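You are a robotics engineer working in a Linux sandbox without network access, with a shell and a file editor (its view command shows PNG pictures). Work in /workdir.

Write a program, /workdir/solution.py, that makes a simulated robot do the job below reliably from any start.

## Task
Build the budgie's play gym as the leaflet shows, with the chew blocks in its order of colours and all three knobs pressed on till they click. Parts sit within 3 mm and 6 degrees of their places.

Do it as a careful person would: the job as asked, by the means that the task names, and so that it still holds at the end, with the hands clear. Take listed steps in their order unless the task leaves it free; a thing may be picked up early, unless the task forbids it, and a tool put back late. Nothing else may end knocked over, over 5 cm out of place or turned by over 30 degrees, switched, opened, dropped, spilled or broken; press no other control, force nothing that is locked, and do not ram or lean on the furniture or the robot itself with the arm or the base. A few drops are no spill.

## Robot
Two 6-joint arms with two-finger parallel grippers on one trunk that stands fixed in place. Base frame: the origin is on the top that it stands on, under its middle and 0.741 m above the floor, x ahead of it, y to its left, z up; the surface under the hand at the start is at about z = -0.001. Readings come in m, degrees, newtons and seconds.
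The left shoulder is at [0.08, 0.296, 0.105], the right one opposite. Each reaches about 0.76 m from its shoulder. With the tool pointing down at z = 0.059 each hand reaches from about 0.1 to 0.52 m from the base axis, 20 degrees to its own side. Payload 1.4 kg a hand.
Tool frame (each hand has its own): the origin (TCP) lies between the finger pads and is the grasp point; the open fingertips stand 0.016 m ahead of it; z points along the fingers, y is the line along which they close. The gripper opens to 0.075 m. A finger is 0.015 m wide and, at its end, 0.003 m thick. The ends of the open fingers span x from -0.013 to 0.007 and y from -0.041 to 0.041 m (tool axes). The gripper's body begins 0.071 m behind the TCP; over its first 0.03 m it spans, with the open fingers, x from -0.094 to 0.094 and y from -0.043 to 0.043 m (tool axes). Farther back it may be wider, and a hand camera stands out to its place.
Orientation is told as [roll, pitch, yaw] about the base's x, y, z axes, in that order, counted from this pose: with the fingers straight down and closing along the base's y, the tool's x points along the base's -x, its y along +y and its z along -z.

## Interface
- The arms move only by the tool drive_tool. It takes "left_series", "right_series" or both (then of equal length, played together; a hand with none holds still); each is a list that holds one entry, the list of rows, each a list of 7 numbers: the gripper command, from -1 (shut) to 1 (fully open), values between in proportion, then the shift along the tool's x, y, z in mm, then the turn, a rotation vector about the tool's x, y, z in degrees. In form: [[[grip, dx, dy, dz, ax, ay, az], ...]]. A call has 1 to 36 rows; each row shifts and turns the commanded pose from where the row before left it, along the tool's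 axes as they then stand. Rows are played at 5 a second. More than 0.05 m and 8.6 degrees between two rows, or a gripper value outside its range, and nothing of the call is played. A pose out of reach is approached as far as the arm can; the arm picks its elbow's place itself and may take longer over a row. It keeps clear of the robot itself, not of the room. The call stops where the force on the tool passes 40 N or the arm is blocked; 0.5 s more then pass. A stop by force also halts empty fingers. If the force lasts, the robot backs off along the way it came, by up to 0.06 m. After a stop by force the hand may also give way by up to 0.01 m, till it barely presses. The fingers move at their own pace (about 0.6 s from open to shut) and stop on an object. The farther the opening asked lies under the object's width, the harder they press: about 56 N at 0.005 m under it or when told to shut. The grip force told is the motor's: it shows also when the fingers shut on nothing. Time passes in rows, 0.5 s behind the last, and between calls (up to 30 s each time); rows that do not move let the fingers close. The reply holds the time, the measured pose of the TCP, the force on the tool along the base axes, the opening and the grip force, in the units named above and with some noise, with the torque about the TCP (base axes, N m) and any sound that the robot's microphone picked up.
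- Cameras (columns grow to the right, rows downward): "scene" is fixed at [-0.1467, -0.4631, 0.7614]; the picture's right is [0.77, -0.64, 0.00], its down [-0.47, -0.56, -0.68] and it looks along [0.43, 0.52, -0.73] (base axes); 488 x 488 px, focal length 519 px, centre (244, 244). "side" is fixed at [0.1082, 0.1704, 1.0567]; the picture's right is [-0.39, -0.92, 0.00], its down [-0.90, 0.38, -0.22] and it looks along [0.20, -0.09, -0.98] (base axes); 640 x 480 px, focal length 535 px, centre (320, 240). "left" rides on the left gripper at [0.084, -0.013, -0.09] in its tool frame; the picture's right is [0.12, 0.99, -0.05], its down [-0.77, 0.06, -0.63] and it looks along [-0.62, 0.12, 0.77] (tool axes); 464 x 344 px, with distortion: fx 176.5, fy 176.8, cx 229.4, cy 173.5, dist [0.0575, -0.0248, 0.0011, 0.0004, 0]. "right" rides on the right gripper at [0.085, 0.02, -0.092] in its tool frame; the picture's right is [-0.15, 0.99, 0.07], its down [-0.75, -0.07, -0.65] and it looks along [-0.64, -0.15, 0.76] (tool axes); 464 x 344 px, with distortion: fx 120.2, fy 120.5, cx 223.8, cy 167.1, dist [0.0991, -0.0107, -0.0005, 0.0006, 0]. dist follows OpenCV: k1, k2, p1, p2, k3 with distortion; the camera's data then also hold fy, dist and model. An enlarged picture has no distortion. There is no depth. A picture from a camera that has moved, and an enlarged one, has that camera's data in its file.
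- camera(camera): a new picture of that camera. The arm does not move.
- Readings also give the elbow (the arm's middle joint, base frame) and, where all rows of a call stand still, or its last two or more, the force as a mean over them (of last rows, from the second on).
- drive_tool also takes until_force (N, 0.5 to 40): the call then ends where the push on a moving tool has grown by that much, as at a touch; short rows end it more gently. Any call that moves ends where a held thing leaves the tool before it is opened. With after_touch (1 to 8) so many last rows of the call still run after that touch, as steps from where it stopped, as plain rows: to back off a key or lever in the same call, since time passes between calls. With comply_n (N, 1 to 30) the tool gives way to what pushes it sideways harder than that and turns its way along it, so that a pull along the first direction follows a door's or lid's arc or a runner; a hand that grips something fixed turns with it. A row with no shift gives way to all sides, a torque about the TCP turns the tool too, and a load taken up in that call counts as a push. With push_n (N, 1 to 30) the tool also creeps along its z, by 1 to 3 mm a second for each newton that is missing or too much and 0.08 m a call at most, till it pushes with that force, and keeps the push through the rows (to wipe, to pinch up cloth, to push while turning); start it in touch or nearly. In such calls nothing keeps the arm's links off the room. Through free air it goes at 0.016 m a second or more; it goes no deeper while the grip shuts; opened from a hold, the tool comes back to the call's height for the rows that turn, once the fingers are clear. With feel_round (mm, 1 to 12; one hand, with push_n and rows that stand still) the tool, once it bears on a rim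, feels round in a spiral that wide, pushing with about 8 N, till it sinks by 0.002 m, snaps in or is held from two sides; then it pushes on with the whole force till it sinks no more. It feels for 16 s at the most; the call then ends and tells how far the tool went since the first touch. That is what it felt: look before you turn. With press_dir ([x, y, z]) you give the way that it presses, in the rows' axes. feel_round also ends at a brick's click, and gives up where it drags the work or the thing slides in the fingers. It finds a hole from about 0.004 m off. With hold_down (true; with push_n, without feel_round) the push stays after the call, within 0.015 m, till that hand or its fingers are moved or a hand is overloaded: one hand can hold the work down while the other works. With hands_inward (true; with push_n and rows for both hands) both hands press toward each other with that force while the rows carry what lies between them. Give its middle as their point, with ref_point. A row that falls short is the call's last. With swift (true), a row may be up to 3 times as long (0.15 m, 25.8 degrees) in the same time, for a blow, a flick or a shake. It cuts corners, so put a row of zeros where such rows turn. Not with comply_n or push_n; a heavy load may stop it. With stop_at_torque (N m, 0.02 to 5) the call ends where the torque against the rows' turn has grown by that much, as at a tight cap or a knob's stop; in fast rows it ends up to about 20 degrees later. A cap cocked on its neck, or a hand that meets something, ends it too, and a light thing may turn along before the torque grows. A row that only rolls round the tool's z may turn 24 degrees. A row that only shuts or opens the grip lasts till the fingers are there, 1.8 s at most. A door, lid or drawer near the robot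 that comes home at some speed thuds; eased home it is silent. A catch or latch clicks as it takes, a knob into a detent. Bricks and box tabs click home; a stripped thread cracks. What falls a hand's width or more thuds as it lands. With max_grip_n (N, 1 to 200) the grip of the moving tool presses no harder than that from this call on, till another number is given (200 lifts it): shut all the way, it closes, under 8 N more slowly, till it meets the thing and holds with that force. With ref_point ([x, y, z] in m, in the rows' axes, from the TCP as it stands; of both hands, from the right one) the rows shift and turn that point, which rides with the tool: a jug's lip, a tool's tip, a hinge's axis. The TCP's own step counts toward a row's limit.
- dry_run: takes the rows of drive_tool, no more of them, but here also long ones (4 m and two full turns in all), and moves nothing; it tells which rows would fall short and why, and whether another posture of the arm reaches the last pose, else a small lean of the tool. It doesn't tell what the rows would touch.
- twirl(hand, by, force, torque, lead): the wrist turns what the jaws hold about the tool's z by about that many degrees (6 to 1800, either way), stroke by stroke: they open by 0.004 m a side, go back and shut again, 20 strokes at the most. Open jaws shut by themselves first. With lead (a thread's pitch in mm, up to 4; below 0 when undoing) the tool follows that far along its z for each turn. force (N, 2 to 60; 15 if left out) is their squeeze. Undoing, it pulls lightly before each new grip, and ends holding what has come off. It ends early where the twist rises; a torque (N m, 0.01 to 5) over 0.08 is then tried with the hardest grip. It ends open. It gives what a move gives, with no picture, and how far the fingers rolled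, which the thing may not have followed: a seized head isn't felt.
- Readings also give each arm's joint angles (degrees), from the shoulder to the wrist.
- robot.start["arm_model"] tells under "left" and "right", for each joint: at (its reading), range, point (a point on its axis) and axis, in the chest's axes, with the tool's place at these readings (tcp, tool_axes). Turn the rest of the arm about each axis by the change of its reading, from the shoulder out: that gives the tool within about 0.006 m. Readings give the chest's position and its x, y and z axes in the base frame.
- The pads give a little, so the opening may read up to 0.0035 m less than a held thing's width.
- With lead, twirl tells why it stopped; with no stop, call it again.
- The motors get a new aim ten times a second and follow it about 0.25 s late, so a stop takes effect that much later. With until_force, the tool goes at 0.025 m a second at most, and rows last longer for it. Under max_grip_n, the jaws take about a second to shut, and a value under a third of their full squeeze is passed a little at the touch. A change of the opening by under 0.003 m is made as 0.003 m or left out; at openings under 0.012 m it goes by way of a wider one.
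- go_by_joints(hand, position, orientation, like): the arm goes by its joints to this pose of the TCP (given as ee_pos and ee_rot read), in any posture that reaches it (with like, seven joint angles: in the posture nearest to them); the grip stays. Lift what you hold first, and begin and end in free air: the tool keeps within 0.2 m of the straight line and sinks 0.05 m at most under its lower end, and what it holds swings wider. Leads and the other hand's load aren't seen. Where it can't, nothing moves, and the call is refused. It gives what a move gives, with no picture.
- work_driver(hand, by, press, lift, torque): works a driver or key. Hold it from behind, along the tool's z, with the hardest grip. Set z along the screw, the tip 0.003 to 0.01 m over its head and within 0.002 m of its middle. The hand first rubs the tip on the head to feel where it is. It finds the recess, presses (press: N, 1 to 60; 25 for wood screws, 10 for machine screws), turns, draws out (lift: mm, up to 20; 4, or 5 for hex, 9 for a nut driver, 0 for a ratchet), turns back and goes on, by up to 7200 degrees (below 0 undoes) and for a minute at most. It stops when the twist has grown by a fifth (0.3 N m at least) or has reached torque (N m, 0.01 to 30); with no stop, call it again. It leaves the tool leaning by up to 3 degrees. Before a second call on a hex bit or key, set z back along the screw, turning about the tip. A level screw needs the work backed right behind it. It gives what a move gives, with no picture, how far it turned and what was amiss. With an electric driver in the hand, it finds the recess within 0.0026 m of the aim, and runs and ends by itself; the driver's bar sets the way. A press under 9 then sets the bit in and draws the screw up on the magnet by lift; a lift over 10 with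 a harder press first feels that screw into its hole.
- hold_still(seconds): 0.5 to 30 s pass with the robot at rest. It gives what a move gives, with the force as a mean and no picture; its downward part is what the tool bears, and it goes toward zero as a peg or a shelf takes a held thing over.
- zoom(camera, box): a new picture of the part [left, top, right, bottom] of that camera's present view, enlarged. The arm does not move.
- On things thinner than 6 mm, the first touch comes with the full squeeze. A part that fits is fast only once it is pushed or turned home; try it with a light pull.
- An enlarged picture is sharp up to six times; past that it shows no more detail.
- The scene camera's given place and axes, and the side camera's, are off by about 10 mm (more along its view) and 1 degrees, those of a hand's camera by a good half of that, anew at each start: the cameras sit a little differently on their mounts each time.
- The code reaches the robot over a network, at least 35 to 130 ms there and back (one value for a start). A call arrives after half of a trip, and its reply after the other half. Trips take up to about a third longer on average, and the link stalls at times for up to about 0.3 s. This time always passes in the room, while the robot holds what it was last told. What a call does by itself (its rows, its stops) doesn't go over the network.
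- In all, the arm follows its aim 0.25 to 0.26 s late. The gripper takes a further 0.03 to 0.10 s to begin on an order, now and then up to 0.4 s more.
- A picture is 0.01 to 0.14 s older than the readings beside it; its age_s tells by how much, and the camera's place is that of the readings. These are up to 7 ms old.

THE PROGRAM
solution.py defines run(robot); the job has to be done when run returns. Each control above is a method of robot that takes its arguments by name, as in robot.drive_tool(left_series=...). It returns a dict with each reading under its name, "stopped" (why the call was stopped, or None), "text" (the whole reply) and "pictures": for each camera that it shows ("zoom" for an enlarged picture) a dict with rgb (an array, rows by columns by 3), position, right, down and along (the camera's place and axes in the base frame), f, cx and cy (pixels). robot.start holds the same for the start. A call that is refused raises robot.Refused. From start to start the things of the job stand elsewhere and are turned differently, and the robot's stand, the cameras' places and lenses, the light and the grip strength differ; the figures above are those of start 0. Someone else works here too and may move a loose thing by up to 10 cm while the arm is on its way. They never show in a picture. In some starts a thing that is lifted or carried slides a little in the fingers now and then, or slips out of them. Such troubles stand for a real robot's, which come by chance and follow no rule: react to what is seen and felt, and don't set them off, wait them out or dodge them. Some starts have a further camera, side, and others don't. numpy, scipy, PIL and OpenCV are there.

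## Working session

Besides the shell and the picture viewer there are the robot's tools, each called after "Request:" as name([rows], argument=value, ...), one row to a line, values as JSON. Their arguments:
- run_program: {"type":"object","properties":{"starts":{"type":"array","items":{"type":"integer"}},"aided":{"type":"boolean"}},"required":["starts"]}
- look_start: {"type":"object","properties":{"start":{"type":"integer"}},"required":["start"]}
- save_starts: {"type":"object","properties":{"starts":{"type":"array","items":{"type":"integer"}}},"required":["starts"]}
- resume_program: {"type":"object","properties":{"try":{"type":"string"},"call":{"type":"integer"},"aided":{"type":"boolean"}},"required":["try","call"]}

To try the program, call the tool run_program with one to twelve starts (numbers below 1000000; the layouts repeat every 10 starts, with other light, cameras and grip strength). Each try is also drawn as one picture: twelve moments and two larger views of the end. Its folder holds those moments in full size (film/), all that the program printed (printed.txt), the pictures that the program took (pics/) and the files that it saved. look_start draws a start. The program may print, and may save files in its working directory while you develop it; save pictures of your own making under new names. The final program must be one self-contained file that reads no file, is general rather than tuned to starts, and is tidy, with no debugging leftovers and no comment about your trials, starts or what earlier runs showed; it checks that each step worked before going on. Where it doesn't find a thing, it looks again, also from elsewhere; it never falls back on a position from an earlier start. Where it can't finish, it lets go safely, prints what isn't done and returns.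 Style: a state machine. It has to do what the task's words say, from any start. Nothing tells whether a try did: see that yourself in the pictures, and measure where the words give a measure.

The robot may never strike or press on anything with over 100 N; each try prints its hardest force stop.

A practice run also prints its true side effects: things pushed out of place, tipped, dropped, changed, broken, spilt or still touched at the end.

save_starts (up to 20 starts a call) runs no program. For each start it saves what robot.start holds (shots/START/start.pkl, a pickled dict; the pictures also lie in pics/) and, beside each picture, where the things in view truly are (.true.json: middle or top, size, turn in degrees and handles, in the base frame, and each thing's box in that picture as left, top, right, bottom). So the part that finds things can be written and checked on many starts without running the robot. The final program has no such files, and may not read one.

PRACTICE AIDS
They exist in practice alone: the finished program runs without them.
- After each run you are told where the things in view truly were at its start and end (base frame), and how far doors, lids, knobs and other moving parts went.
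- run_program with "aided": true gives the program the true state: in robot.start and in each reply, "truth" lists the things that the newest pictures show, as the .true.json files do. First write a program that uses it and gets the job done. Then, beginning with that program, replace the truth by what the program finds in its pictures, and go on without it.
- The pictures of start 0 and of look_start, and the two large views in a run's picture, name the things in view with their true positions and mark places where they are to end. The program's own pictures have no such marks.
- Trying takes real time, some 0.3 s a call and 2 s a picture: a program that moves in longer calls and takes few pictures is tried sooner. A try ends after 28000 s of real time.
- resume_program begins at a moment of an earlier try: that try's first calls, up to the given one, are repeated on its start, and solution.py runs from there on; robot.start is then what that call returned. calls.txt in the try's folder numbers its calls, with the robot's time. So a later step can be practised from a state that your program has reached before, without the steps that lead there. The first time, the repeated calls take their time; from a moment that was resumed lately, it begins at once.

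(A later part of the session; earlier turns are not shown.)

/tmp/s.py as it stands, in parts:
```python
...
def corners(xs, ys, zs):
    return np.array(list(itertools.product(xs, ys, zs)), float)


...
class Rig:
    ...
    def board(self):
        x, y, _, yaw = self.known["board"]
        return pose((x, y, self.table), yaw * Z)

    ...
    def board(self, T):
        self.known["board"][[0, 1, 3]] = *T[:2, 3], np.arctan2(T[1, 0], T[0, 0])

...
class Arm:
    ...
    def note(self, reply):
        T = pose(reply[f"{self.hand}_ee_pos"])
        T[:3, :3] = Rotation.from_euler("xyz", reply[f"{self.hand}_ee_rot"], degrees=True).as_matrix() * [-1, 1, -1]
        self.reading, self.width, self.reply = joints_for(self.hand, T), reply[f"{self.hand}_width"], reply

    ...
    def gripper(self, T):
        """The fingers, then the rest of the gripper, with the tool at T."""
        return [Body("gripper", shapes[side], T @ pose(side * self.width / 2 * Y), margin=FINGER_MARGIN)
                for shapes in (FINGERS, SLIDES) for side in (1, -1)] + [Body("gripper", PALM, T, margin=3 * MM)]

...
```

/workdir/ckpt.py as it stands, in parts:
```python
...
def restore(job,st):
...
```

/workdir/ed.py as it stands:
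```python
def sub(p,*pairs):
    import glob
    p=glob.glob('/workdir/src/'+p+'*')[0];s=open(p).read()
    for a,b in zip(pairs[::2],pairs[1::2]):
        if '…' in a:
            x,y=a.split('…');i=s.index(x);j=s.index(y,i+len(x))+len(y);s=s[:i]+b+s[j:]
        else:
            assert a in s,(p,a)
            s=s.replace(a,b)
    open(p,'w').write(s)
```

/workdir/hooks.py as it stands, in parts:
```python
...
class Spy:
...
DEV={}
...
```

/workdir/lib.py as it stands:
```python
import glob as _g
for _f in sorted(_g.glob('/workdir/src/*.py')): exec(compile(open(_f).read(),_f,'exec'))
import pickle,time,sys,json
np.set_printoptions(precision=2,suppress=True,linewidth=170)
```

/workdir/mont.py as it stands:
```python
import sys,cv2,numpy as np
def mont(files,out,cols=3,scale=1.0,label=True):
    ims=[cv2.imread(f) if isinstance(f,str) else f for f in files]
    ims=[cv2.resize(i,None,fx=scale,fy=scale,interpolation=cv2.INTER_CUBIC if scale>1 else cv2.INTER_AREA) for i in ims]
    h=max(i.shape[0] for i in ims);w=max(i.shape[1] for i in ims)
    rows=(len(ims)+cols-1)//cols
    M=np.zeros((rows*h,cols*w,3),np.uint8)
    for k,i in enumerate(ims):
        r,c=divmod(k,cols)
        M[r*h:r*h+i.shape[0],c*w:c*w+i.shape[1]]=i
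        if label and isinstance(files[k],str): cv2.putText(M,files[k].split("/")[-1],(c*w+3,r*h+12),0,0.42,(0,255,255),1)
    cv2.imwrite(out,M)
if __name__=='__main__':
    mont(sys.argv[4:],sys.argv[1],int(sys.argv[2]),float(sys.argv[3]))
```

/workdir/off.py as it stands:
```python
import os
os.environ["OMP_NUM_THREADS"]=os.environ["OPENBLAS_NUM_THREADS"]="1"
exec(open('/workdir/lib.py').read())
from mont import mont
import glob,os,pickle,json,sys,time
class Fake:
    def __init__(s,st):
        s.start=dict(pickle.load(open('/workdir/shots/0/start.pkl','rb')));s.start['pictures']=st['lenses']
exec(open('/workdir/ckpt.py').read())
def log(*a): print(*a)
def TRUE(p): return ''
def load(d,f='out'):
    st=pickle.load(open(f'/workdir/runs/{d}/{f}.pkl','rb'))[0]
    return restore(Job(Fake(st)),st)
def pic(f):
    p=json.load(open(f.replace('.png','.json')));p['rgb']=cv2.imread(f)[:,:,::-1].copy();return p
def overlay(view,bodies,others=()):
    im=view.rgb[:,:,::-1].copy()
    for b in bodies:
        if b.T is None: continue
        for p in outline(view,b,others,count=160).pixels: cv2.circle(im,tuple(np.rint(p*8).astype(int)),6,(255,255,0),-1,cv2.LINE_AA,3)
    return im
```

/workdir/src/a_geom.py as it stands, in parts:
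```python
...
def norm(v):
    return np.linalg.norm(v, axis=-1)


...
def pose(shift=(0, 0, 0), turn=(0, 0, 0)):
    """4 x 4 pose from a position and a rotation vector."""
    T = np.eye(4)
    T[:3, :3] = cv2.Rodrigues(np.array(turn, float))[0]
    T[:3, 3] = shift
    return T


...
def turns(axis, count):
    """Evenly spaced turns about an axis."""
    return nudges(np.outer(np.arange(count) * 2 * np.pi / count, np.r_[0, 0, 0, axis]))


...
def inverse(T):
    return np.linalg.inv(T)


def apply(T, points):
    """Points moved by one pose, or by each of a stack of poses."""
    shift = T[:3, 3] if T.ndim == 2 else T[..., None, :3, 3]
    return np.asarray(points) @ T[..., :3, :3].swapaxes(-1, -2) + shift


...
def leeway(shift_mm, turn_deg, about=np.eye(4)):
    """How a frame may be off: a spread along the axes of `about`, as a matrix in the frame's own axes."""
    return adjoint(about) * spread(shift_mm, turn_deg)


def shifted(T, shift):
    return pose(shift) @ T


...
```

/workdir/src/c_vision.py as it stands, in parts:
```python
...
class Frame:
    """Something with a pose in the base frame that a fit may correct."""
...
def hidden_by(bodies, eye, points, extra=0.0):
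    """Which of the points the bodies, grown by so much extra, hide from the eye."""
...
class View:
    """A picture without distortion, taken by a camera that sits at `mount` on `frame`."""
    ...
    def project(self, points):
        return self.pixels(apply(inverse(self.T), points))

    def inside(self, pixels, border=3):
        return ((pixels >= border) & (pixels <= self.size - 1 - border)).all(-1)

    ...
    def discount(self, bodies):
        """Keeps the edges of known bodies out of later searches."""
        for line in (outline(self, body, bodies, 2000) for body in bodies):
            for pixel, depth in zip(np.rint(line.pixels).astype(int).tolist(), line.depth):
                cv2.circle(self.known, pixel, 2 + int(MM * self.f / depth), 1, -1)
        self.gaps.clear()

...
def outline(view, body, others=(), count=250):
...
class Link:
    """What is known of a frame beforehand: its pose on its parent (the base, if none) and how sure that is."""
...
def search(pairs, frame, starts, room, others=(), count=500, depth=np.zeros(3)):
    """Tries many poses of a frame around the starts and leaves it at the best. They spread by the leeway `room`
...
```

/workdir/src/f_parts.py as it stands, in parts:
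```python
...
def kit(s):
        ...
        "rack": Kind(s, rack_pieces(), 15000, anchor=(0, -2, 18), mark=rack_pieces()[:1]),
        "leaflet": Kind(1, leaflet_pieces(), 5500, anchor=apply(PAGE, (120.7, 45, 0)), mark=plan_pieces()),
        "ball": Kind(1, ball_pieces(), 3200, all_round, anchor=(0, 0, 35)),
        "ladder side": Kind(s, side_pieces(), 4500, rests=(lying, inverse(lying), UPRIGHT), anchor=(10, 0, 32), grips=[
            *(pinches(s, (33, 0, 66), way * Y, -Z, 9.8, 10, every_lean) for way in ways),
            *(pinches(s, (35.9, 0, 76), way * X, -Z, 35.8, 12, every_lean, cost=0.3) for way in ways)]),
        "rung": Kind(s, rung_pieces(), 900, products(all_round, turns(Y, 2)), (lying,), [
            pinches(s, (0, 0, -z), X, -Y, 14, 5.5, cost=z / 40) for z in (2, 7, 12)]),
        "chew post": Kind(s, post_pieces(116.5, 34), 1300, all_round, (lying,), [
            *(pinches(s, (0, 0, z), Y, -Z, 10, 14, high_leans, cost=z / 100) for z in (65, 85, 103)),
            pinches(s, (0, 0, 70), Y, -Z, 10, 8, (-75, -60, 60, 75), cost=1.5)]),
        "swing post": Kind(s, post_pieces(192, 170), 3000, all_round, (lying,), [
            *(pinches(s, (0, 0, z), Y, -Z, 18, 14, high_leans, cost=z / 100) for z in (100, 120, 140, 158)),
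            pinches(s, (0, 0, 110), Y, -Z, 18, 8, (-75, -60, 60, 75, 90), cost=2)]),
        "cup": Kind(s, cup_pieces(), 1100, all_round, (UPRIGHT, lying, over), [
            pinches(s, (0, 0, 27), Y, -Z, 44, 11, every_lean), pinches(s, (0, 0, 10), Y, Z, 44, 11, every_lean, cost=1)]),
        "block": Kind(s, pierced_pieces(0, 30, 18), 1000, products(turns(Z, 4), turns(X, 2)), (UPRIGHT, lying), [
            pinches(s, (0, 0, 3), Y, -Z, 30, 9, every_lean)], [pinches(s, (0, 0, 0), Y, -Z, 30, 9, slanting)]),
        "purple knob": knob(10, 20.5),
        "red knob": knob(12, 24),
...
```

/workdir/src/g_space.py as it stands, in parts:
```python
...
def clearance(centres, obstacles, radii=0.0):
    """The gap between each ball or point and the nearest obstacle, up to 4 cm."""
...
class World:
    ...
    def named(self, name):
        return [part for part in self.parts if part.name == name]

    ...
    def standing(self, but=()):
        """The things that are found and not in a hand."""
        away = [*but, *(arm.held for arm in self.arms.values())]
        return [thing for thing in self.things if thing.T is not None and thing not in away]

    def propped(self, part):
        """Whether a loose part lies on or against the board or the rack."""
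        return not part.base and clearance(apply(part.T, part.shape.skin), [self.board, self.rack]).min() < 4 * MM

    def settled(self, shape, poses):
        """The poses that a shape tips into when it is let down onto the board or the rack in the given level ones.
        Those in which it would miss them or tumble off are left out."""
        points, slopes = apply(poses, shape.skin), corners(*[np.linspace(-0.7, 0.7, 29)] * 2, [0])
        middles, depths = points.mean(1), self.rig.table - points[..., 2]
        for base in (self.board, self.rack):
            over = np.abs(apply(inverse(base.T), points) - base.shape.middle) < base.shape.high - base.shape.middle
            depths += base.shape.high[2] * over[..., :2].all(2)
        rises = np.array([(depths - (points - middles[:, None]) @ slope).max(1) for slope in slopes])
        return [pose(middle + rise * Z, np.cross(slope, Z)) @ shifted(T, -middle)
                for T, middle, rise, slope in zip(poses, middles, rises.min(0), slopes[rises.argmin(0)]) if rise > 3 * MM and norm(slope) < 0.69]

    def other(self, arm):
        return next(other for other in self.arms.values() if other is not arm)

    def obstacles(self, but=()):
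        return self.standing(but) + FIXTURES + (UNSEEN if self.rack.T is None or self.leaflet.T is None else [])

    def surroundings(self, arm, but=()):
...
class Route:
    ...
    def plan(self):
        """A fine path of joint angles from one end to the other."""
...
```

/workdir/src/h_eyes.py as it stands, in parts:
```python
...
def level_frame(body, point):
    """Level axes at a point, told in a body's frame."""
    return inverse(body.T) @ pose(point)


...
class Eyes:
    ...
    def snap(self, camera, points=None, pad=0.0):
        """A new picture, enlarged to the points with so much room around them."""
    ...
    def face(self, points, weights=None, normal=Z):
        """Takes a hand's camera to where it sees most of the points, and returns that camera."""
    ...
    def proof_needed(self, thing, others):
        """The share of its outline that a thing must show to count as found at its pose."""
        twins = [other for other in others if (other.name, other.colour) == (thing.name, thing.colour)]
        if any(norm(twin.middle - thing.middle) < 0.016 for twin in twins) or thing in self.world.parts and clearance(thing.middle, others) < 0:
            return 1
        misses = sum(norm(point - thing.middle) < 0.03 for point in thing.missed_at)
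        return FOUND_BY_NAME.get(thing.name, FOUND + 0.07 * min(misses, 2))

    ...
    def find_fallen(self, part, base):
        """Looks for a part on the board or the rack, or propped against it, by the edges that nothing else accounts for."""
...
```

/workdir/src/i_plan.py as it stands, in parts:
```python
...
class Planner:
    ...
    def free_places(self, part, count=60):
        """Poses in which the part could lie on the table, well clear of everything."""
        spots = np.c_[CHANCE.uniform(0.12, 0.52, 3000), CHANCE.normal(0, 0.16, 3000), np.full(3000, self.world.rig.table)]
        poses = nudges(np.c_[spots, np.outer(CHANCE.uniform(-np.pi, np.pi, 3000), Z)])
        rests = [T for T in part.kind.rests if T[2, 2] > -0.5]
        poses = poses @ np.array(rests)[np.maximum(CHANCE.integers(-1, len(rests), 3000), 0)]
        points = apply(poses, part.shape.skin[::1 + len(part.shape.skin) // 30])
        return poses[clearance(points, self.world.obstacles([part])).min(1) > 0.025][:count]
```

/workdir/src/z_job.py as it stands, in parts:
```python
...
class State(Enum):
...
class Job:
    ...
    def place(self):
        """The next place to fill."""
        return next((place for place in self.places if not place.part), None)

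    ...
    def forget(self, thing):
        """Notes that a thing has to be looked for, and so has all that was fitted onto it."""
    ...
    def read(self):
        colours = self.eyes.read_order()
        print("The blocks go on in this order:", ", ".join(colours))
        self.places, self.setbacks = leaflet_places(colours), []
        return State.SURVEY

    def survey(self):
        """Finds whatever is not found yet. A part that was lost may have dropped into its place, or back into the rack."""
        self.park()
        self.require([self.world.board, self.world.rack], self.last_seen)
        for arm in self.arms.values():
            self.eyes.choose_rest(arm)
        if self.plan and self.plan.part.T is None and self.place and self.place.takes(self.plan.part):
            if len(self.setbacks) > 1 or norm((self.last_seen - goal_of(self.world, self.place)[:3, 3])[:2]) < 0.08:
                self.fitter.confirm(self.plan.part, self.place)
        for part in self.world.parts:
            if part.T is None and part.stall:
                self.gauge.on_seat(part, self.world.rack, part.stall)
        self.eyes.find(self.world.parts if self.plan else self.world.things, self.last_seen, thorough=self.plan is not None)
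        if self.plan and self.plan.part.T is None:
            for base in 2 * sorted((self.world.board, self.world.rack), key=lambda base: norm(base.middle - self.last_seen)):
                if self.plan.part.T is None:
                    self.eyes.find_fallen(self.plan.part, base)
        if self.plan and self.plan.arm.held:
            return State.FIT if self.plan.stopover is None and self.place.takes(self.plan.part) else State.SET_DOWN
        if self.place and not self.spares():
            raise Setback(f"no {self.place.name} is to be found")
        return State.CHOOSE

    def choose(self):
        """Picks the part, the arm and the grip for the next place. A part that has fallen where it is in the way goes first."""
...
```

Request:
run_program(starts=[314,311,313], aided=true)

```text
start 314: the program ran to its end; ended at 444 s after 322 calls; force stops 0; side effects: none; picture: runs/049_start314/film.png
truly, at the start (base frame, m): play gym board middle [0.36, 0.182, 0.009], turned -116.0 degrees; swing post middle [0.59, 0.502, 0.096], turned 13.0 degrees; swing post middle [0.564, 0.448, 0.096], turned 25.0 degrees; top beam middle [0.519, 0.202, 0.0], turned 85.0 degrees; yellow swing middle [0.359, -0.195, 0.003], turned -76.0 degrees; ladder side middle [0.514, 0.472, 0.048], turned 64.0 degrees; ladder side middle [0.469, 0.493, 0.048], turned 64.0 degrees; ladder rung middle [0.282, -0.005, 0.0], turned -97.0 degrees; ladder rung middle [0.256, -0.042, 0.0], turned -117.0 degrees; ladder rung middle [0.24, -0.089, 0.0], turned -95.0 degrees; chew post middle [0.538, 0.394, 0.058], turned 115.0 degrees; blue chew block middle [0.443, -0.081, 0.003], turned -137.0 degrees; orange chew block middle [0.345, -0.081, 0.003], turned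 157.0 degrees; green chew block middle [0.464, 0.083, 0.003], turned 153.0 degrees; pink chew block middle [0.501, -0.151, 0.003], turned 70.0 degrees; treat cup middle [0.134, 0.158, 0.011], turned -12.0 degrees
truly, at the end (base frame, m): play gym board middle [0.36, 0.182, 0.009], turned -116.0 degrees; swing post middle [0.59, 0.502, 0.096], turned 13.0 degrees; swing post middle [0.564, 0.448, 0.096], turned 25.0 degrees; top beam middle [0.519, 0.202, 0.0], turned 85.0 degrees; yellow swing middle [0.359, -0.195, 0.003], turned -76.0 degrees; ladder side middle [0.326, 0.259, 0.054], turned -116.0 degrees; ladder side middle [0.38, 0.233, 0.054], turned -116.0 degrees; ladder rung middle [0.282, -0.005, 0.0], turned -97.0 degrees; ladder rung middle [0.368, 0.279, 0.041], turned -116.0 degrees; ladder rung middle [0.24, -0.089, 0.0], turned -95.0 degrees; chew post middle [0.538, 0.394, 0.058], turned 115.0 degrees; blue chew block middle [0.443, -0.081, 0.003], turned -137.0 degrees; orange chew block middle [0.345, -0.081, 0.003], turned 157.0 degrees; green chew block middle [0.464, 0.083, 0.003], turned 153.0 degrees; pink chew block middle [0.501, -0.151, 0.003], turned 70.0 degrees; treat cup middle [0.134, 0.158, 0.011], turned -12.0 degrees
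The blocks go on in this order: blue, orange, green, pink
FIT: the rung is not where it was
Not done: rung, rung, chew post, cup, block, block, block, block, purple knob, swing post, swing post, beam, red knob, red knob, swing

start 311: the program ran to its end; ended at 1002 s after 561 calls; force stops 0; side effects: none; picture: runs/049_start311/film.png
truly, at the start (base frame, m): play gym board middle [0.39, -0.235, 0.013], turned -69.0 degrees; swing post middle [0.438, 0.143, 0.095], turned 66.0 degrees; swing post middle [0.468, 0.034, 0.095], turned -122.0 degrees; top beam middle [0.144, -0.107, 0.004], turned -23.0 degrees; yellow swing middle [0.548, -0.481, 0.008], turned -52.0 degrees; ladder side middle [0.403, 0.075, 0.05], turned 105.0 degrees; ladder side middle [0.358, 0.062, 0.05], turned 105.0 degrees; ladder rung middle [0.252, -0.38, 0.005], turned -85.0 degrees; ladder rung middle [0.341, -0.453, 0.005], turned -58.0 degrees; ladder rung middle [0.414, -0.547, 0.005], turned -37.0 degrees; chew post middle [0.453, 0.088, 0.059], turned 86.0 degrees; orange chew block middle [0.546, -0.305, 0.007], turned -128.0 degrees; blue chew block middle [0.208, -0.582, 0.007], turned -78.0 degrees; green chew block middle [0.535, -0.372, 0.007], turned -72.0 degrees; pink chew block middle [0.189, -0.334, 0.007], turned 160.0 degrees; treat cup middle [0.406, -0.709, 0.015], turned -165.0 degrees
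truly, at the end (base frame, m): play gym board middle [0.39, -0.235, 0.013], turned -69.0 degrees; swing post middle [0.433, 0.142, 0.095], turned 67.0 degrees; swing post middle [0.464, 0.034, 0.095], turned -124.0 degrees; top beam middle [0.144, -0.107, 0.004], turned -23.0 degrees; yellow swing middle [0.549, -0.481, 0.008], turned -52.0 degrees; ladder side middle [0.367, -0.188, 0.055], turned -68.0 degrees; ladder side middle [0.508, -0.428, 0.018], turned -160.0 degrees; ladder rung middle [0.252, -0.38, 0.005], turned -85.0 degrees; ladder rung middle [0.341, -0.453, 0.005], turned -58.0 degrees; ladder rung middle [0.414, -0.547, 0.005], turned -37.0 degrees; chew post middle [0.448, 0.088, 0.059], turned 89.0 degrees; orange chew block middle [0.546, -0.305, 0.007], turned -128.0 degrees; blue chew block middle [0.208, -0.582, 0.007], turned -78.0 degrees; green chew block middle [0.536, -0.372, 0.007], turned -72.0 degrees; pink chew block middle [0.189, -0.334, 0.007], turned 160.0 degrees; treat cup middle [0.406, -0.709, 0.015], turned -165.0 degrees
The blocks go on in this order: orange, blue, green, pink
FIT: the ladder side is not where it was
SURVEY: no ladder side is to be found
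SURVEY: no ladder side is to be found
SURVEY: no ladder side is to be found
SURVEY: no ladder side is to be found
SURVEY: no ladder side is to be found
Not done: ladder side, rung, rung, rung, chew post, cup, block, block, block, block, purple knob, swing post, swing post, beam, red knob, red knob, swing

start 313: the program ran to its end; ended at 1099 s after 718 calls; force stops 0; side effects: none; picture: runs/049_start313/film.png
truly, at the start (base frame, m): play gym board middle [0.349, 0.093, 0.007], turned -106.0 degrees; swing post middle [0.55, 0.273, 0.099], turned -58.0 degrees; swing post middle [0.567, 0.334, 0.099], turned 131.0 degrees; top beam middle [0.329, 0.441, -0.003], turned 154.0 degrees; yellow swing middle [0.379, -0.319, 0.001], turned -123.0 degrees; ladder side middle [0.511, 0.35, 0.048], turned 75.0 degrees; ladder side middle [0.46, 0.364, 0.048], turned 75.0 degrees; ladder rung middle [0.161, 0.037, -0.002], turned -90.0 degrees; ladder rung middle [0.293, -0.122, -0.002], turned -106.0 degrees; ladder rung middle [0.287, -0.186, -0.002], turned -93.0 degrees; chew post middle [0.584, 0.396, 0.059], turned 7.0 degrees; blue chew block middle [0.181, 0.112, 0.0], turned 104.0 degrees; orange chew block middle [0.24, -0.318, 0.0], turned 58.0 degrees; green chew block middle [0.299, -0.253, 0.0], turned -96.0 degrees; pink chew block middle [0.49, 0.062, 0.0], turned -105.0 degrees; treat cup middle [0.514, 0.152, 0.009], turned 24.0 degrees
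truly, at the end (base frame, m): play gym board middle [0.349, 0.093, 0.007], turned -106.0 degrees; swing post middle [0.55, 0.273, 0.099], turned -58.0 degrees; swing post middle [0.567, 0.334, 0.099], turned 131.0 degrees; top beam middle [0.329, 0.441, -0.003], turned 154.0 degrees; yellow swing middle [0.379, -0.319, 0.001], turned -123.0 degrees; ladder side middle [0.3, 0.167, 0.054], turned -106.0 degrees; ladder side middle [0.362, 0.15, 0.054], turned -106.0 degrees; ladder rung middle [0.33, 0.159, 0.067], turned 74.0 degrees; ladder rung middle [0.341, 0.196, 0.041], turned 75.0 degrees; ladder rung middle [0.321, 0.122, 0.092], turned -106.0 degrees; chew post middle [0.481, 0.361, 0.078], turned -24.0 degrees; blue chew block middle [0.181, 0.112, 0.0], turned 104.0 degrees; orange chew block middle [0.24, -0.318, 0.0], turned 58.0 degrees; green chew block middle [0.299, -0.253, 0.0], turned -96.0 degrees; pink chew block middle [0.49, 0.062, 0.0], turned -105.0 degrees; treat cup middle [0.514, 0.152, 0.009], turned 24.0 degrees
The blocks go on in this order: blue, orange, green, pink
FIT: the ladder side is not where it was
FIT: the rung is not where it was
FIT: the chew post is not where it was
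SURVEY: no chew post is to be found
SURVEY: no chew post is to be found
SURVEY: no chew post is to be found
SURVEY: no chew post is to be found
Not done: chew post, cup, block, block, block, block, purple knob, swing post, swing post, beam, red knob, red knob, swing
```

```bash
cd /workdir && for s in 314 311 313; do echo == $s; grep "DROP\|fallen\|SETBACK" runs/049_start$s/log.txt | head -14 | sed 's/  */ /g' | cut -c1-110; done; python3 - <<'E'
import cv2,glob,re
from mont import mont
ims=[]
for s in (314,311,313):
    ids=[int(m) for m in re.findall(r'fallen .* pic (\d+)',open(f'runs/049_start{s}/log.txt').read())][:2]
    for i in ids:
        for k in (0,1):
            im=cv2.imread(f'runs/049_start{s}/fits/{i:04d}_{k}.jpg');im=cv2.resize(im,(464,344),interpolation=cv2.INTER_AREA);cv2.putText(im,f'{s}/{i}',(3,20),0,.7,(0,255,255),2);ims.append(im)
mont(ims,'v/a.png',4,1.0)
E
```

```text
== 314
 212 288.5 DROP rung board (60, 0) 0.1
 214 290.3 SETBACK the rung is not where it was
 268 387.4 fallen board 0.00 pic 157 0.56 0.55 0.43 0.41 0.40 T[-2. 2. -1.] 90
 270 393.8 fallen rack 0.00 pic 158 0.21 0.19 0.19 0.16 0.14 T[-263. -332. 10.] 90
 272 399.0 fallen board 0.08 T[-1. 1. 1.] 90 pic 159 0.70 0.68 0.68 0.43 0.42 T[-1. 1. 1.] 90
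== 311
 132 212.4 DROP ladder side board (135, 0) 0.05
 134 214.3 SETBACK the ladder side is not where it was
 194 320.9 fallen board 0.00 pic 206 0.22 0.16 0.16 0.15 0.15 T[ 21. -17. 2.] 84
 197 347.3 fallen rack 0.00 pic 207 0.17 0.16 0.10 0.09 0.08 T[ 22. -26. -10.] 0
 200 369.3 fallen board 0.00 pic 208 0.24 0.19 0.16 0.16 0.14 T[ 24. -19. 4.] 84
 202 389.4 fallen rack 0.00 pic 209 0.36 0.34 0.28 0.25 0.16 T[-30. -12. 27.] 0
 323 562.5 SETBACK no ladder side is to be found
 385 673.0 SETBACK no ladder side is to be found
 441 779.3 SETBACK no ladder side is to be found
 500 897.6 SETBACK no ladder side is to be found
 558 996.8 SETBACK no ladder side is to be found
== 313
 207 287.4 DROP ladder side rack (0, 55) 0.29000000000000004
 209 289.8 SETBACK the ladder side is not where it was
 272 362.4 DROP rung board (148, 0) 0.060000000000000005
 274 364.2 SETBACK the rung is not where it was
 407 509.1 DROP chew post rack (0, 30) 0.04
 409 510.9 SETBACK the chew post is not where it was
 465 608.1 fallen rack 0.00 pic 322 0.32 0.28 0.23 0.23 0.22 T[-45. -1. 61.] 0
 467 617.4 fallen board 0.00 pic 323 0.23 0.23 0.22 0.16 0.13 T[ 51. 215. 53.] 0
 469 627.9 fallen rack 0.00 pic 324 0.48 0.44 0.43 0.32 0.00 T[-37. -39. 57.] 0
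 472 638.8 fallen board 0.00 pic 325 0.19 0.15 0.12 0.11 0.09 T[ 88. 202. 49.] 0
 472 638.8 SETBACK no chew post is to be found
 545 761.9 fallen rack 0.00 pic 373 0.52 0.47 0.44 0.40 0.32 T[-59. -46. 58.] 0
 547 770.7 fallen board 0.00 pic 374 0.29 0.18 0.17 0.15 0.13 T[227. 254. 57.] 0
 549 781.6 fallen rack 0.00 pic 375 0.44 0.32 0.32 0.28 0.27 T[ -53. -121. 64.] 0
```

View /workdir/v/a.png

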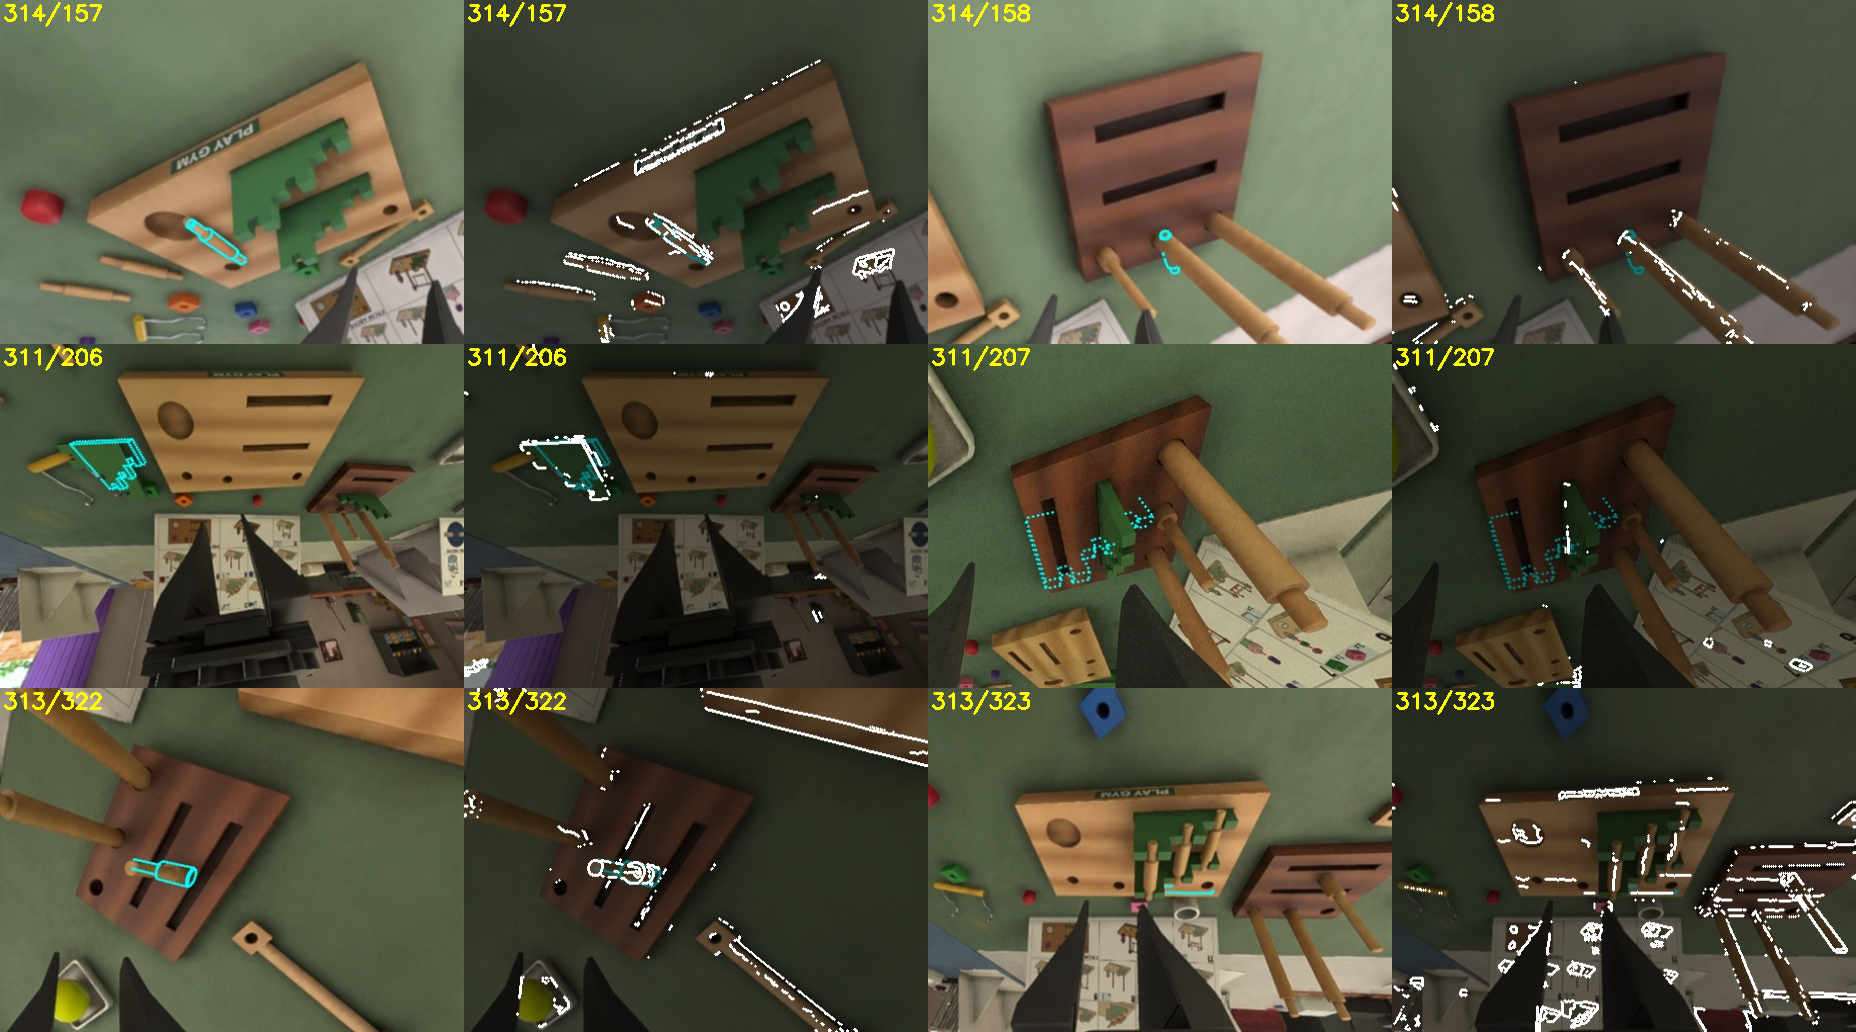

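```bash
cd /workdir && python3 - <<'E'
from ed import sub
sub('g','''    def propped(self, part):…    def other(self, arm):
''','''    def propped(self, part):
        """Whether a loose part lies on or against something else."""
        return not part.base and clearance(apply(part.T, part.shape.skin), self.standing([part])).min() < 3 * MM

    def relief(self, centre):
        """A function that tells, for points around a centre, how high over the table the things under them reach."""
        steps, levels = np.arange(-0.3, 0.3, 3 * MM), np.arange(0, 0.11, 2 * MM)
        ground, things = corners(steps + centre[0], steps + centre[1], [self.rig.table]), self.standing()
        tops = np.max([level * (clearance(ground + level * Z, things) < MM) for level in levels], 0).reshape(len(steps), -1)
        return lambda points: tops[tuple(np.rint(np.interp(points[..., k] - centre[k], steps, range(len(steps)))).astype(int) for k in (0, 1))]

    def settled(self, shape, poses, relief):
        """The poses that a shape tips into when it is let down onto other things in the given level ones.
        Those in which it would tumble off are left out."""
        points, slopes = apply(poses, shape.skin), corners(*[np.linspace(-0.7, 0.7, 29)] * 2, [0])
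        middles, depths = points.mean(1), self.rig.table + relief(points) - points[..., 2]
        rises = np.array([(depth[:, None] - (skin - middle) @ slopes.T).max(0) for skin, middle, depth in zip(points, middles, depths)])
        return [pose(middle + rise * Z, np.cross(slope, Z)) @ shifted(T, -middle)
                for T, middle, rise, slope in zip(poses, middles, rises.min(1), slopes[rises.argmin(1)]) if norm(slope) < 0.69]

    def other(self, arm):
''')
sub('h','''    def find_fallen(self, part, base):…    def take_in_rack(self, view):
''','''    def find_fallen(self, part, centre):
        """Looks around a point for a part that lies on or against other things, by the edges that nothing else accounts for."""
        others, relief, steps = self.world.standing(), self.world.relief(centre), np.arange(-0.18, 0.19, 0.024)
        spots = corners(steps + centre[0], steps + centre[1], [self.rig.table])
        spots = spots[norm((spots - centre)[:, :2]) < 0.19]
        view = self.snap(self.face(spots[::5] + 0.04 * Z), spots, 0.02)
        around = [(view, thing) for thing in others if norm(thing.middle - centre) < 0.22 and thing.colour]
        stand = leeway(5, 0.7, level_frame(view.frame, centre))
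        search(around, view.frame, [view.frame.T], stand, others)
        Fit(around, [Link(view.frame, stand)], others)
        view.discount(others)
        best = (-0.07, None)
        for rest, turn in itertools.product(part.kind.rests, turns(Z, 12)):
            part.T, level = rest, inverse(rest) @ pose(apply(rest, part.shape.middle))
            starts = self.world.settled(part.shape, np.array([pose(spot) @ turn @ rest for spot in spots]), relief)
            search([(view, part)], part, starts, leeway((9, 9, 2), (3, 3, 10), level), others, 200)
            share = Fit([(view, part)], [Link(part, leeway(2, 2, level))], others).share(part) * min(outline(view, part, others).shown / 0.65, 1)
            best = max(best, (share - self.proof_needed(part, others), part.T), key=lambda entry: entry[0])
            log('FALLEN',view,part,share,others)
        part.T = best[1]
        log('  fallen',centre,'%.2f'%best[0],TRUE(part) if part.T is not None else '')
        return part.T is not None

    def take_in_rack(self, view):
''')
sub('z','''        if self.plan and self.plan.part.T is None:
            for base in 2 *…find_fallen(self.plan.part, base)
''','''        if self.plan and self.plan.part.T is None:
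            for centre in (self.last_seen, self.last_seen, self.world.board.middle, self.world.rack.middle):
                if self.eyes.find_fallen(self.plan.part, np.r_[centre[:2], self.rig.table]):
                    break
''')
sub('f','''1300, all_round, (lying,), [''','''1300, all_round, (lying, UPRIGHT), [''','''3000, all_round, (lying,), [''','''3000, all_round, (lying, UPRIGHT), [''')
sub('i','''if T[2, 2] > -0.5]''','''if T[2, 2] > -0.5 and apply(T, part.shape.middle)[2] < 0.05]''')
E
cat > fo.py <<'E'
from off import *
from multiprocessing import Pool
def one(f):
    p,pal,FT,mount,st,ix,where,truth=pickle.load(open(f,'rb'))
    job=restore(Job(Fake(st)),st);w=job.world;part=w.things[ix];part.T=None
    if isinstance(where,str):
        c=getattr(w,where).middle
        if '311' in f and where=='board': c=w.on(w.board,135,0,0)[:3,3]
    else: c=where
    v=View(p,pal,Frame(FT),mount,[b for a in job.arms.values() for b in a.gripper(a.T)])
    job.eyes.face=lambda *a:None;job.eyes.snap=lambda *a:v
    FB=[]
    import off
    off.log=lambda *a:FB.append((a[3],a[2].T)) if a[0]=='FALLEN' else None
    t=time.time();ok=job.eyes.find_fallen(part,np.r_[c[:2],w.rig.table]);FB.sort(key=lambda e:-e[0]);part.T=FB[0][1]
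    print(f[5:],part.name,ok,*['%.2f'%e[0] for e in FB[:4]],(part.middle*1e3).round(),'%.0fs'%(time.time()-t),flush=True)
    im=cv2.resize(overlay(v,[part],w.standing()),(464,344),interpolation=cv2.INTER_AREA);cv2.putText(im,'%s %.2f'%(f[14:17]+f[-8:-4],FB[0][0]),(3,20),0,.7,(0,255,255),2);return im
if __name__=='__main__':
    fs=[f for a in sys.argv[1:] for f in sorted(glob.glob(a))]
    with Pool(min(6,os.cpu_count())) as P: mont(P.map(one,fs),'v/a.png',4,0.9)
E
python3 fo.py 'runs/049_start314/fallen*' 'runs/049_start311/fallen20[68]*' 'runs/049_start313/fallen32[234]*'
```

```text
049_start314/fallen158.pkl rung False 0.00 0.00 0.00 0.00 [327. 467.  -1.] 5s
049_start314/fallen157.pkl rung True 0.57 0.56 0.56 0.49 [319. 123.  30.] 5s
049_start314/fallen159.pkl rung True 0.70 0.68 0.67 0.33 [318. 125.  29.] 5s
049_start311/fallen206.pkl ladder side True 0.65 0.46 0.28 0.00 [ 495. -439.   20.] 16s
049_start311/fallen208.pkl ladder side True 0.63 0.62 0.47 0.46 [ 496. -439.   20.] 16s
049_start313/fallen322.pkl chew post True 0.66 0.66 0.66 0.65 [473. 357.  83.] 9s
049_start313/fallen323.pkl chew post False 0.42 0.42 0.38 0.37 [484.  45.  54.] 10s
049_start313/fallen324.pkl chew post True 0.75 0.75 0.75 0.75 [477. 358.  81.] 9s
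```

View /workdir/v/a.png

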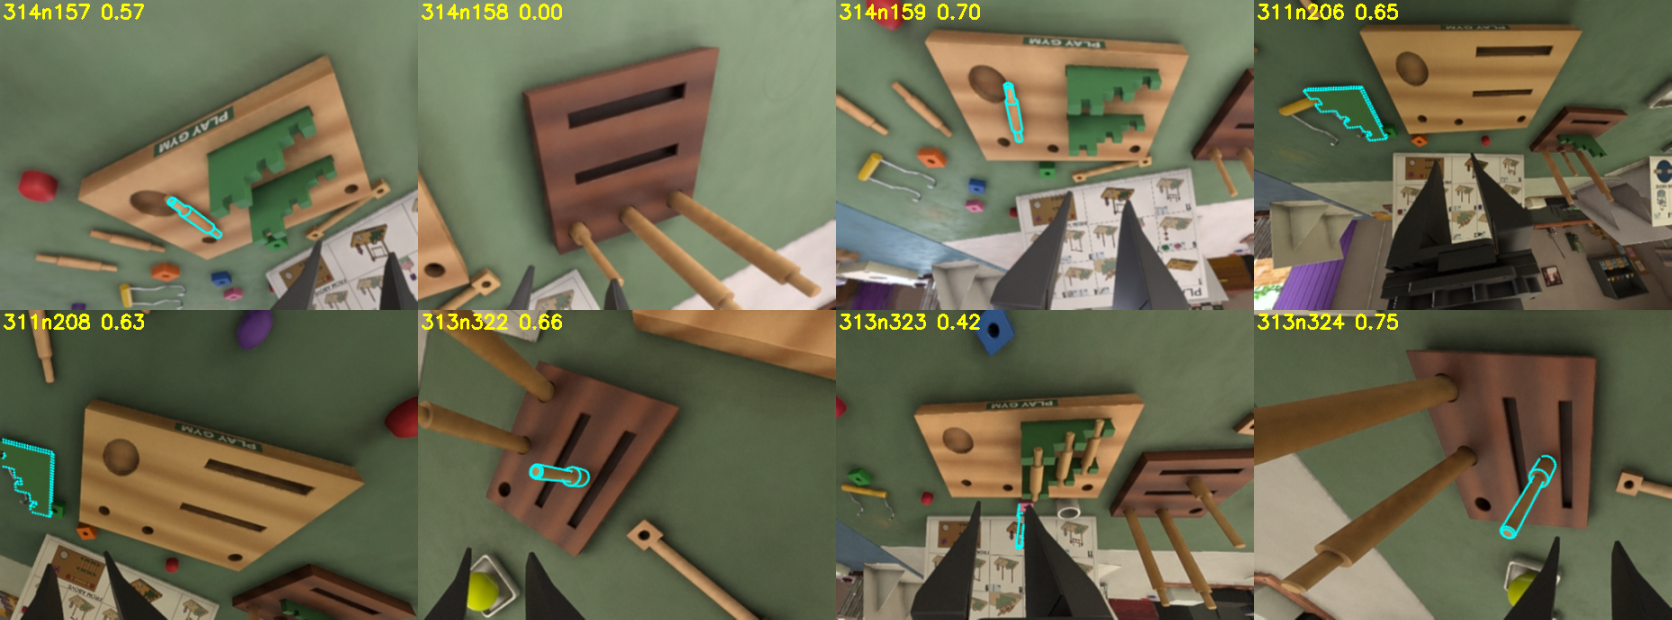

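```bash
cd /workdir && python3 - <<'E'
from ed import sub
sub('h','''        view.discount(others)
        best = (-0.07, None)
        for rest, turn in itertools.product(part.kind.rests, turns(Z, 12)):
''','''        view.discount(others)
        tops = spots + np.outer(relief(spots) + 0.015, Z)
        spots, best = spots[view.inside(view.project(tops)) & ~hidden_by(view.blockers + others, view.T[:3, 3], tops)], (-0.07, None)
        for rest, turn in itertools.product(part.kind.rests, turns(Z, 12)):
''','''            starts = self.world.settled(part.shape, np.array([pose(spot) @ turn @ rest for spot in spots]), relief)
''','''            if not (starts := self.world.settled(part.shape, [pose(spot) @ turn @ rest for spot in spots], relief)):
                continue
''')
sub('g','''        points, slopes = apply(poses, shape.skin)…if norm(slope) < 0.69]
''','''        slopes, tipped = corners(*[np.linspace(-0.7, 0.7, 29)] * 2, [0]), []
        for T in poses:
            skin = apply(T, shape.skin)
            middle, depths = skin.mean(0), self.rig.table + relief(skin) - skin[:, 2]
            rises = (depths - slopes @ (skin - middle).T).max(1)
            if norm(slope := slopes[rises.argmin()]) < 0.69:
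                tipped.append(pose(middle + rises.min() * Z, np.cross(slope, Z)) @ shifted(T, -middle))
        return tipped
''')
E
python3 fo.py 'runs/049_start314/fallen*' 'runs/049_start311/fallen*' 'runs/049_start313/fallen32*' | cut -c10-90; ls runs/049_start314/ck*
cat > solution.py <<'EOT'
exec(open('/workdir/lib.py').read());exec(open('/workdir/hooks.py').read())
import glob
PATIENCE=5
_f=Job.fit
def fit(self):
    r=_f(self);return r if self.place.name=='ladder side' else State.GIVE_UP
Job.fit=fit
def run(robot):
    st=pickle.load(open(min(glob.glob('/workdir/runs/049_start314/ck*'),key=os.path.getmtime),'rb'))[0]
    spy=Spy(robot);spy.start['pictures']=st['lenses']
    DEV['job']=job=restore(Job(spy),st)
    for a in job.arms.values(): a.note(robot.start);a.adrift=True;a.command=a.reading;a.opening=a.width
    job.choose();part=job.plan.part=job.world.named('ladder side')[1]
    job.forget(part);job.last_seen=np.array([.43,.33,.1]);job.run(State.SURVEY)
EOT
```

```text
314/fallen159.pkl rung True 0.69 0.69 0.68 0.64 [316. 127.  33.] 4s
314/fallen157.pkl rung True 0.55 0.55 0.52 0.48 [317. 122.  28.] 4s
314/fallen158.pkl rung False 0.16 0.12 0.09 0.09 [614. 403.  -2.] 4s
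311/fallen206.pkl ladder side True 0.62 0.62 0.39 0.34 [ 496. -439.   20.] 15s
311/fallen207.pkl ladder side False 0.17 0.14 0.12 0.12 [296. 229.  16.] 11s
311/fallen209.pkl ladder side False 0.55 0.39 0.30 0.28 [ 363. -131.   43.] 13s
311/fallen208.pkl ladder side True 0.61 0.59 0.48 0.47 [ 493. -438.   23.] 16s
313/fallen322.pkl chew post True 0.67 0.66 0.66 0.65 [474. 357.  83.] 9s
313/fallen323.pkl chew post False 0.45 0.41 0.38 0.38 [471.  49.  57.] 10s
313/fallen325.pkl chew post False 0.44 0.41 0.20 0.18 [312. 116. 114.] 10s
313/fallen324.pkl chew post True 0.76 0.76 0.76 0.76 [476. 357.  83.] 8s
runs/049_start314/ck121.pkl
runs/049_start314/ck165.pkl
runs/049_start314/ck201.pkl
runs/049_start314/ck272.pkl
```

Request:
resume_program(try="048_start314", call=147, aided=true)

```text
start 314: the program ran to its end; ended at 3675 s after 1849 calls; force stops 0; side effects: none; picture: runs/050_start314/film.png
truly, at the start (base frame, m): play gym board middle [0.36, 0.182, 0.009], turned -116.0 degrees; swing post middle [0.59, 0.502, 0.096], turned 13.0 degrees; swing post middle [0.564, 0.448, 0.096], turned 25.0 degrees; top beam middle [0.519, 0.202, 0.0], turned 85.0 degrees; yellow swing middle [0.359, -0.195, 0.003], turned -76.0 degrees; ladder side middle [0.514, 0.472, 0.048], turned 64.0 degrees; ladder side middle [0.469, 0.493, 0.048], turned 64.0 degrees; ladder rung middle [0.282, -0.005, 0.0], turned -97.0 degrees; ladder rung middle [0.256, -0.042, 0.0], turned -117.0 degrees; ladder rung middle [0.24, -0.089, 0.0], turned -95.0 degrees; chew post middle [0.538, 0.394, 0.058], turned 115.0 degrees; blue chew block middle [0.443, -0.081, 0.003], turned -137.0 degrees; orange chew block middle [0.345, -0.081, 0.003], turned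 157.0 degrees; green chew block middle [0.464, 0.083, 0.003], turned 153.0 degrees; pink chew block middle [0.501, -0.151, 0.003], turned 70.0 degrees; treat cup middle [0.134, 0.158, 0.011], turned -12.0 degrees
truly, at the end (base frame, m): play gym board middle [0.36, 0.181, 0.009], turned -116.0 degrees; swing post middle [0.59, 0.502, 0.096], turned 13.0 degrees; swing post middle [0.564, 0.448, 0.096], turned 25.0 degrees; top beam middle [0.519, 0.202, 0.0], turned 85.0 degrees; yellow swing middle [0.359, -0.195, 0.003], turned -76.0 degrees; ladder side middle [0.38, 0.233, 0.054], turned -116.0 degrees; ladder side middle [0.199, 0.198, -0.001], turned -1.0 degrees; ladder rung middle [0.282, -0.005, 0.0], turned -97.0 degrees; ladder rung middle [0.256, -0.042, 0.0], turned -117.0 degrees; ladder rung middle [0.24, -0.089, 0.0], turned -95.0 degrees; chew post middle [0.538, 0.394, 0.058], turned 115.0 degrees; blue chew block middle [0.443, -0.081, 0.003], turned -137.0 degrees; orange chew block middle [0.345, -0.081, 0.003], turned 157.0 degrees; green chew block middle [0.464, 0.083, 0.003], turned 153.0 degrees; pink chew block middle [0.501, -0.151, 0.003], turned 70.0 degrees; treat cup middle [0.134, 0.157, 0.011], turned -12.0 degrees
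Not done: ladder side, rung, rung, rung, chew post, cup, block, block, block, block, purple knob, swing post, swing post, beam, red knob, red knob, swing
```

```bash
cd /workdir && grep "DROP\|fallen\|SETBACK\|PLACE\|SHOVE\|SET_DOWN\|width" runs/050_start314/log.txt | head -44 | sed 's/  */ /g' | cut -c1-130 | tr '\n' ';'; python3 - <<'E'
import cv2,glob
from mont import mont
mont([cv2.imread(f)[:,120:520] for f in sorted(glob.glob('runs/050_start314/film/*.png'))[:8]],'v/a.png',4,0.9)
E
```

```text
 0 0.0 PLACE ladder side left 1.6 ; 55 350.8 fallen [ 0.43 0.33 -0.01] 0.10 T[-1. 0. -2.] 108 pic 71 0.72 0.71 0.71 0.44 0.38 T[-1. 0. -2.] 108; 55 350.8 PLACE ladder side left 6.5 ; 62 375.8 width 9.5 of 9.8; 92 402.3 PLACE ladder side left inf ; 92 402.3 STATE SHOVE ; 155 535.8 fallen [ 0.4 0.39 -0.01] 0.03 T[ 1. -1. -5.] 105 pic 202 0.65 0.65 0.62 0.45 0.39 T[ 1. -1. -5.] 105; 155 535.8 PLACE ladder side left inf ; 155 535.8 STATE SHOVE ; 172 579.5 PLACE ladder side left inf ; 172 579.5 STATE SHOVE ; 189 611.0 PLACE ladder side left inf ; 189 611.0 STATE SHOVE ; 206 641.6 PLACE ladder side left inf ; 206 641.6 STATE SHOVE ; 223 666.5 PLACE ladder side left inf ; 223 666.5 STATE SHOVE ; 245 698.4 PLACE ladder side left inf ; 245 698.4 STATE SHOVE ; 266 727.9 PLACE ladder side left inf ; 266 727.9 STATE SHOVE ; 283 752.8 PLACE ladder side left inf ; 283 752.8 STATE SHOVE ; 300 781.9 PLACE ladder side left inf ; 300 781.9 STATE SHOVE ; 317 814.0 PLACE ladder side left inf ; 317 814.0 STATE SHOVE ; 334 843.1 PLACE ladder side left inf ; 334 843.1 STATE SHOVE ; 351 872.5 PLACE ladder side left inf ; 351 872.5 STATE SHOVE ; 368 900.5 PLACE ladder side left inf ; 368 900.5 STATE SHOVE ; 385 928.6 PLACE ladder side left inf ; 385 928.6 STATE SHOVE ; 402 957.6 PLACE ladder side left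 inf ; 402 957.6 STATE SHOVE ; 419 986.6 PLACE ladder side left inf ; 419 986.6 STATE SHOVE ; 437 1023.2 PLACE ladder side left inf ; 437 1023.2 STATE SHOVE ; 454 1058.6 PLACE ladder side left inf ; 454 1058.6 STATE SHOVE ; 471 1089.7 PLACE ladder side left inf ;
```

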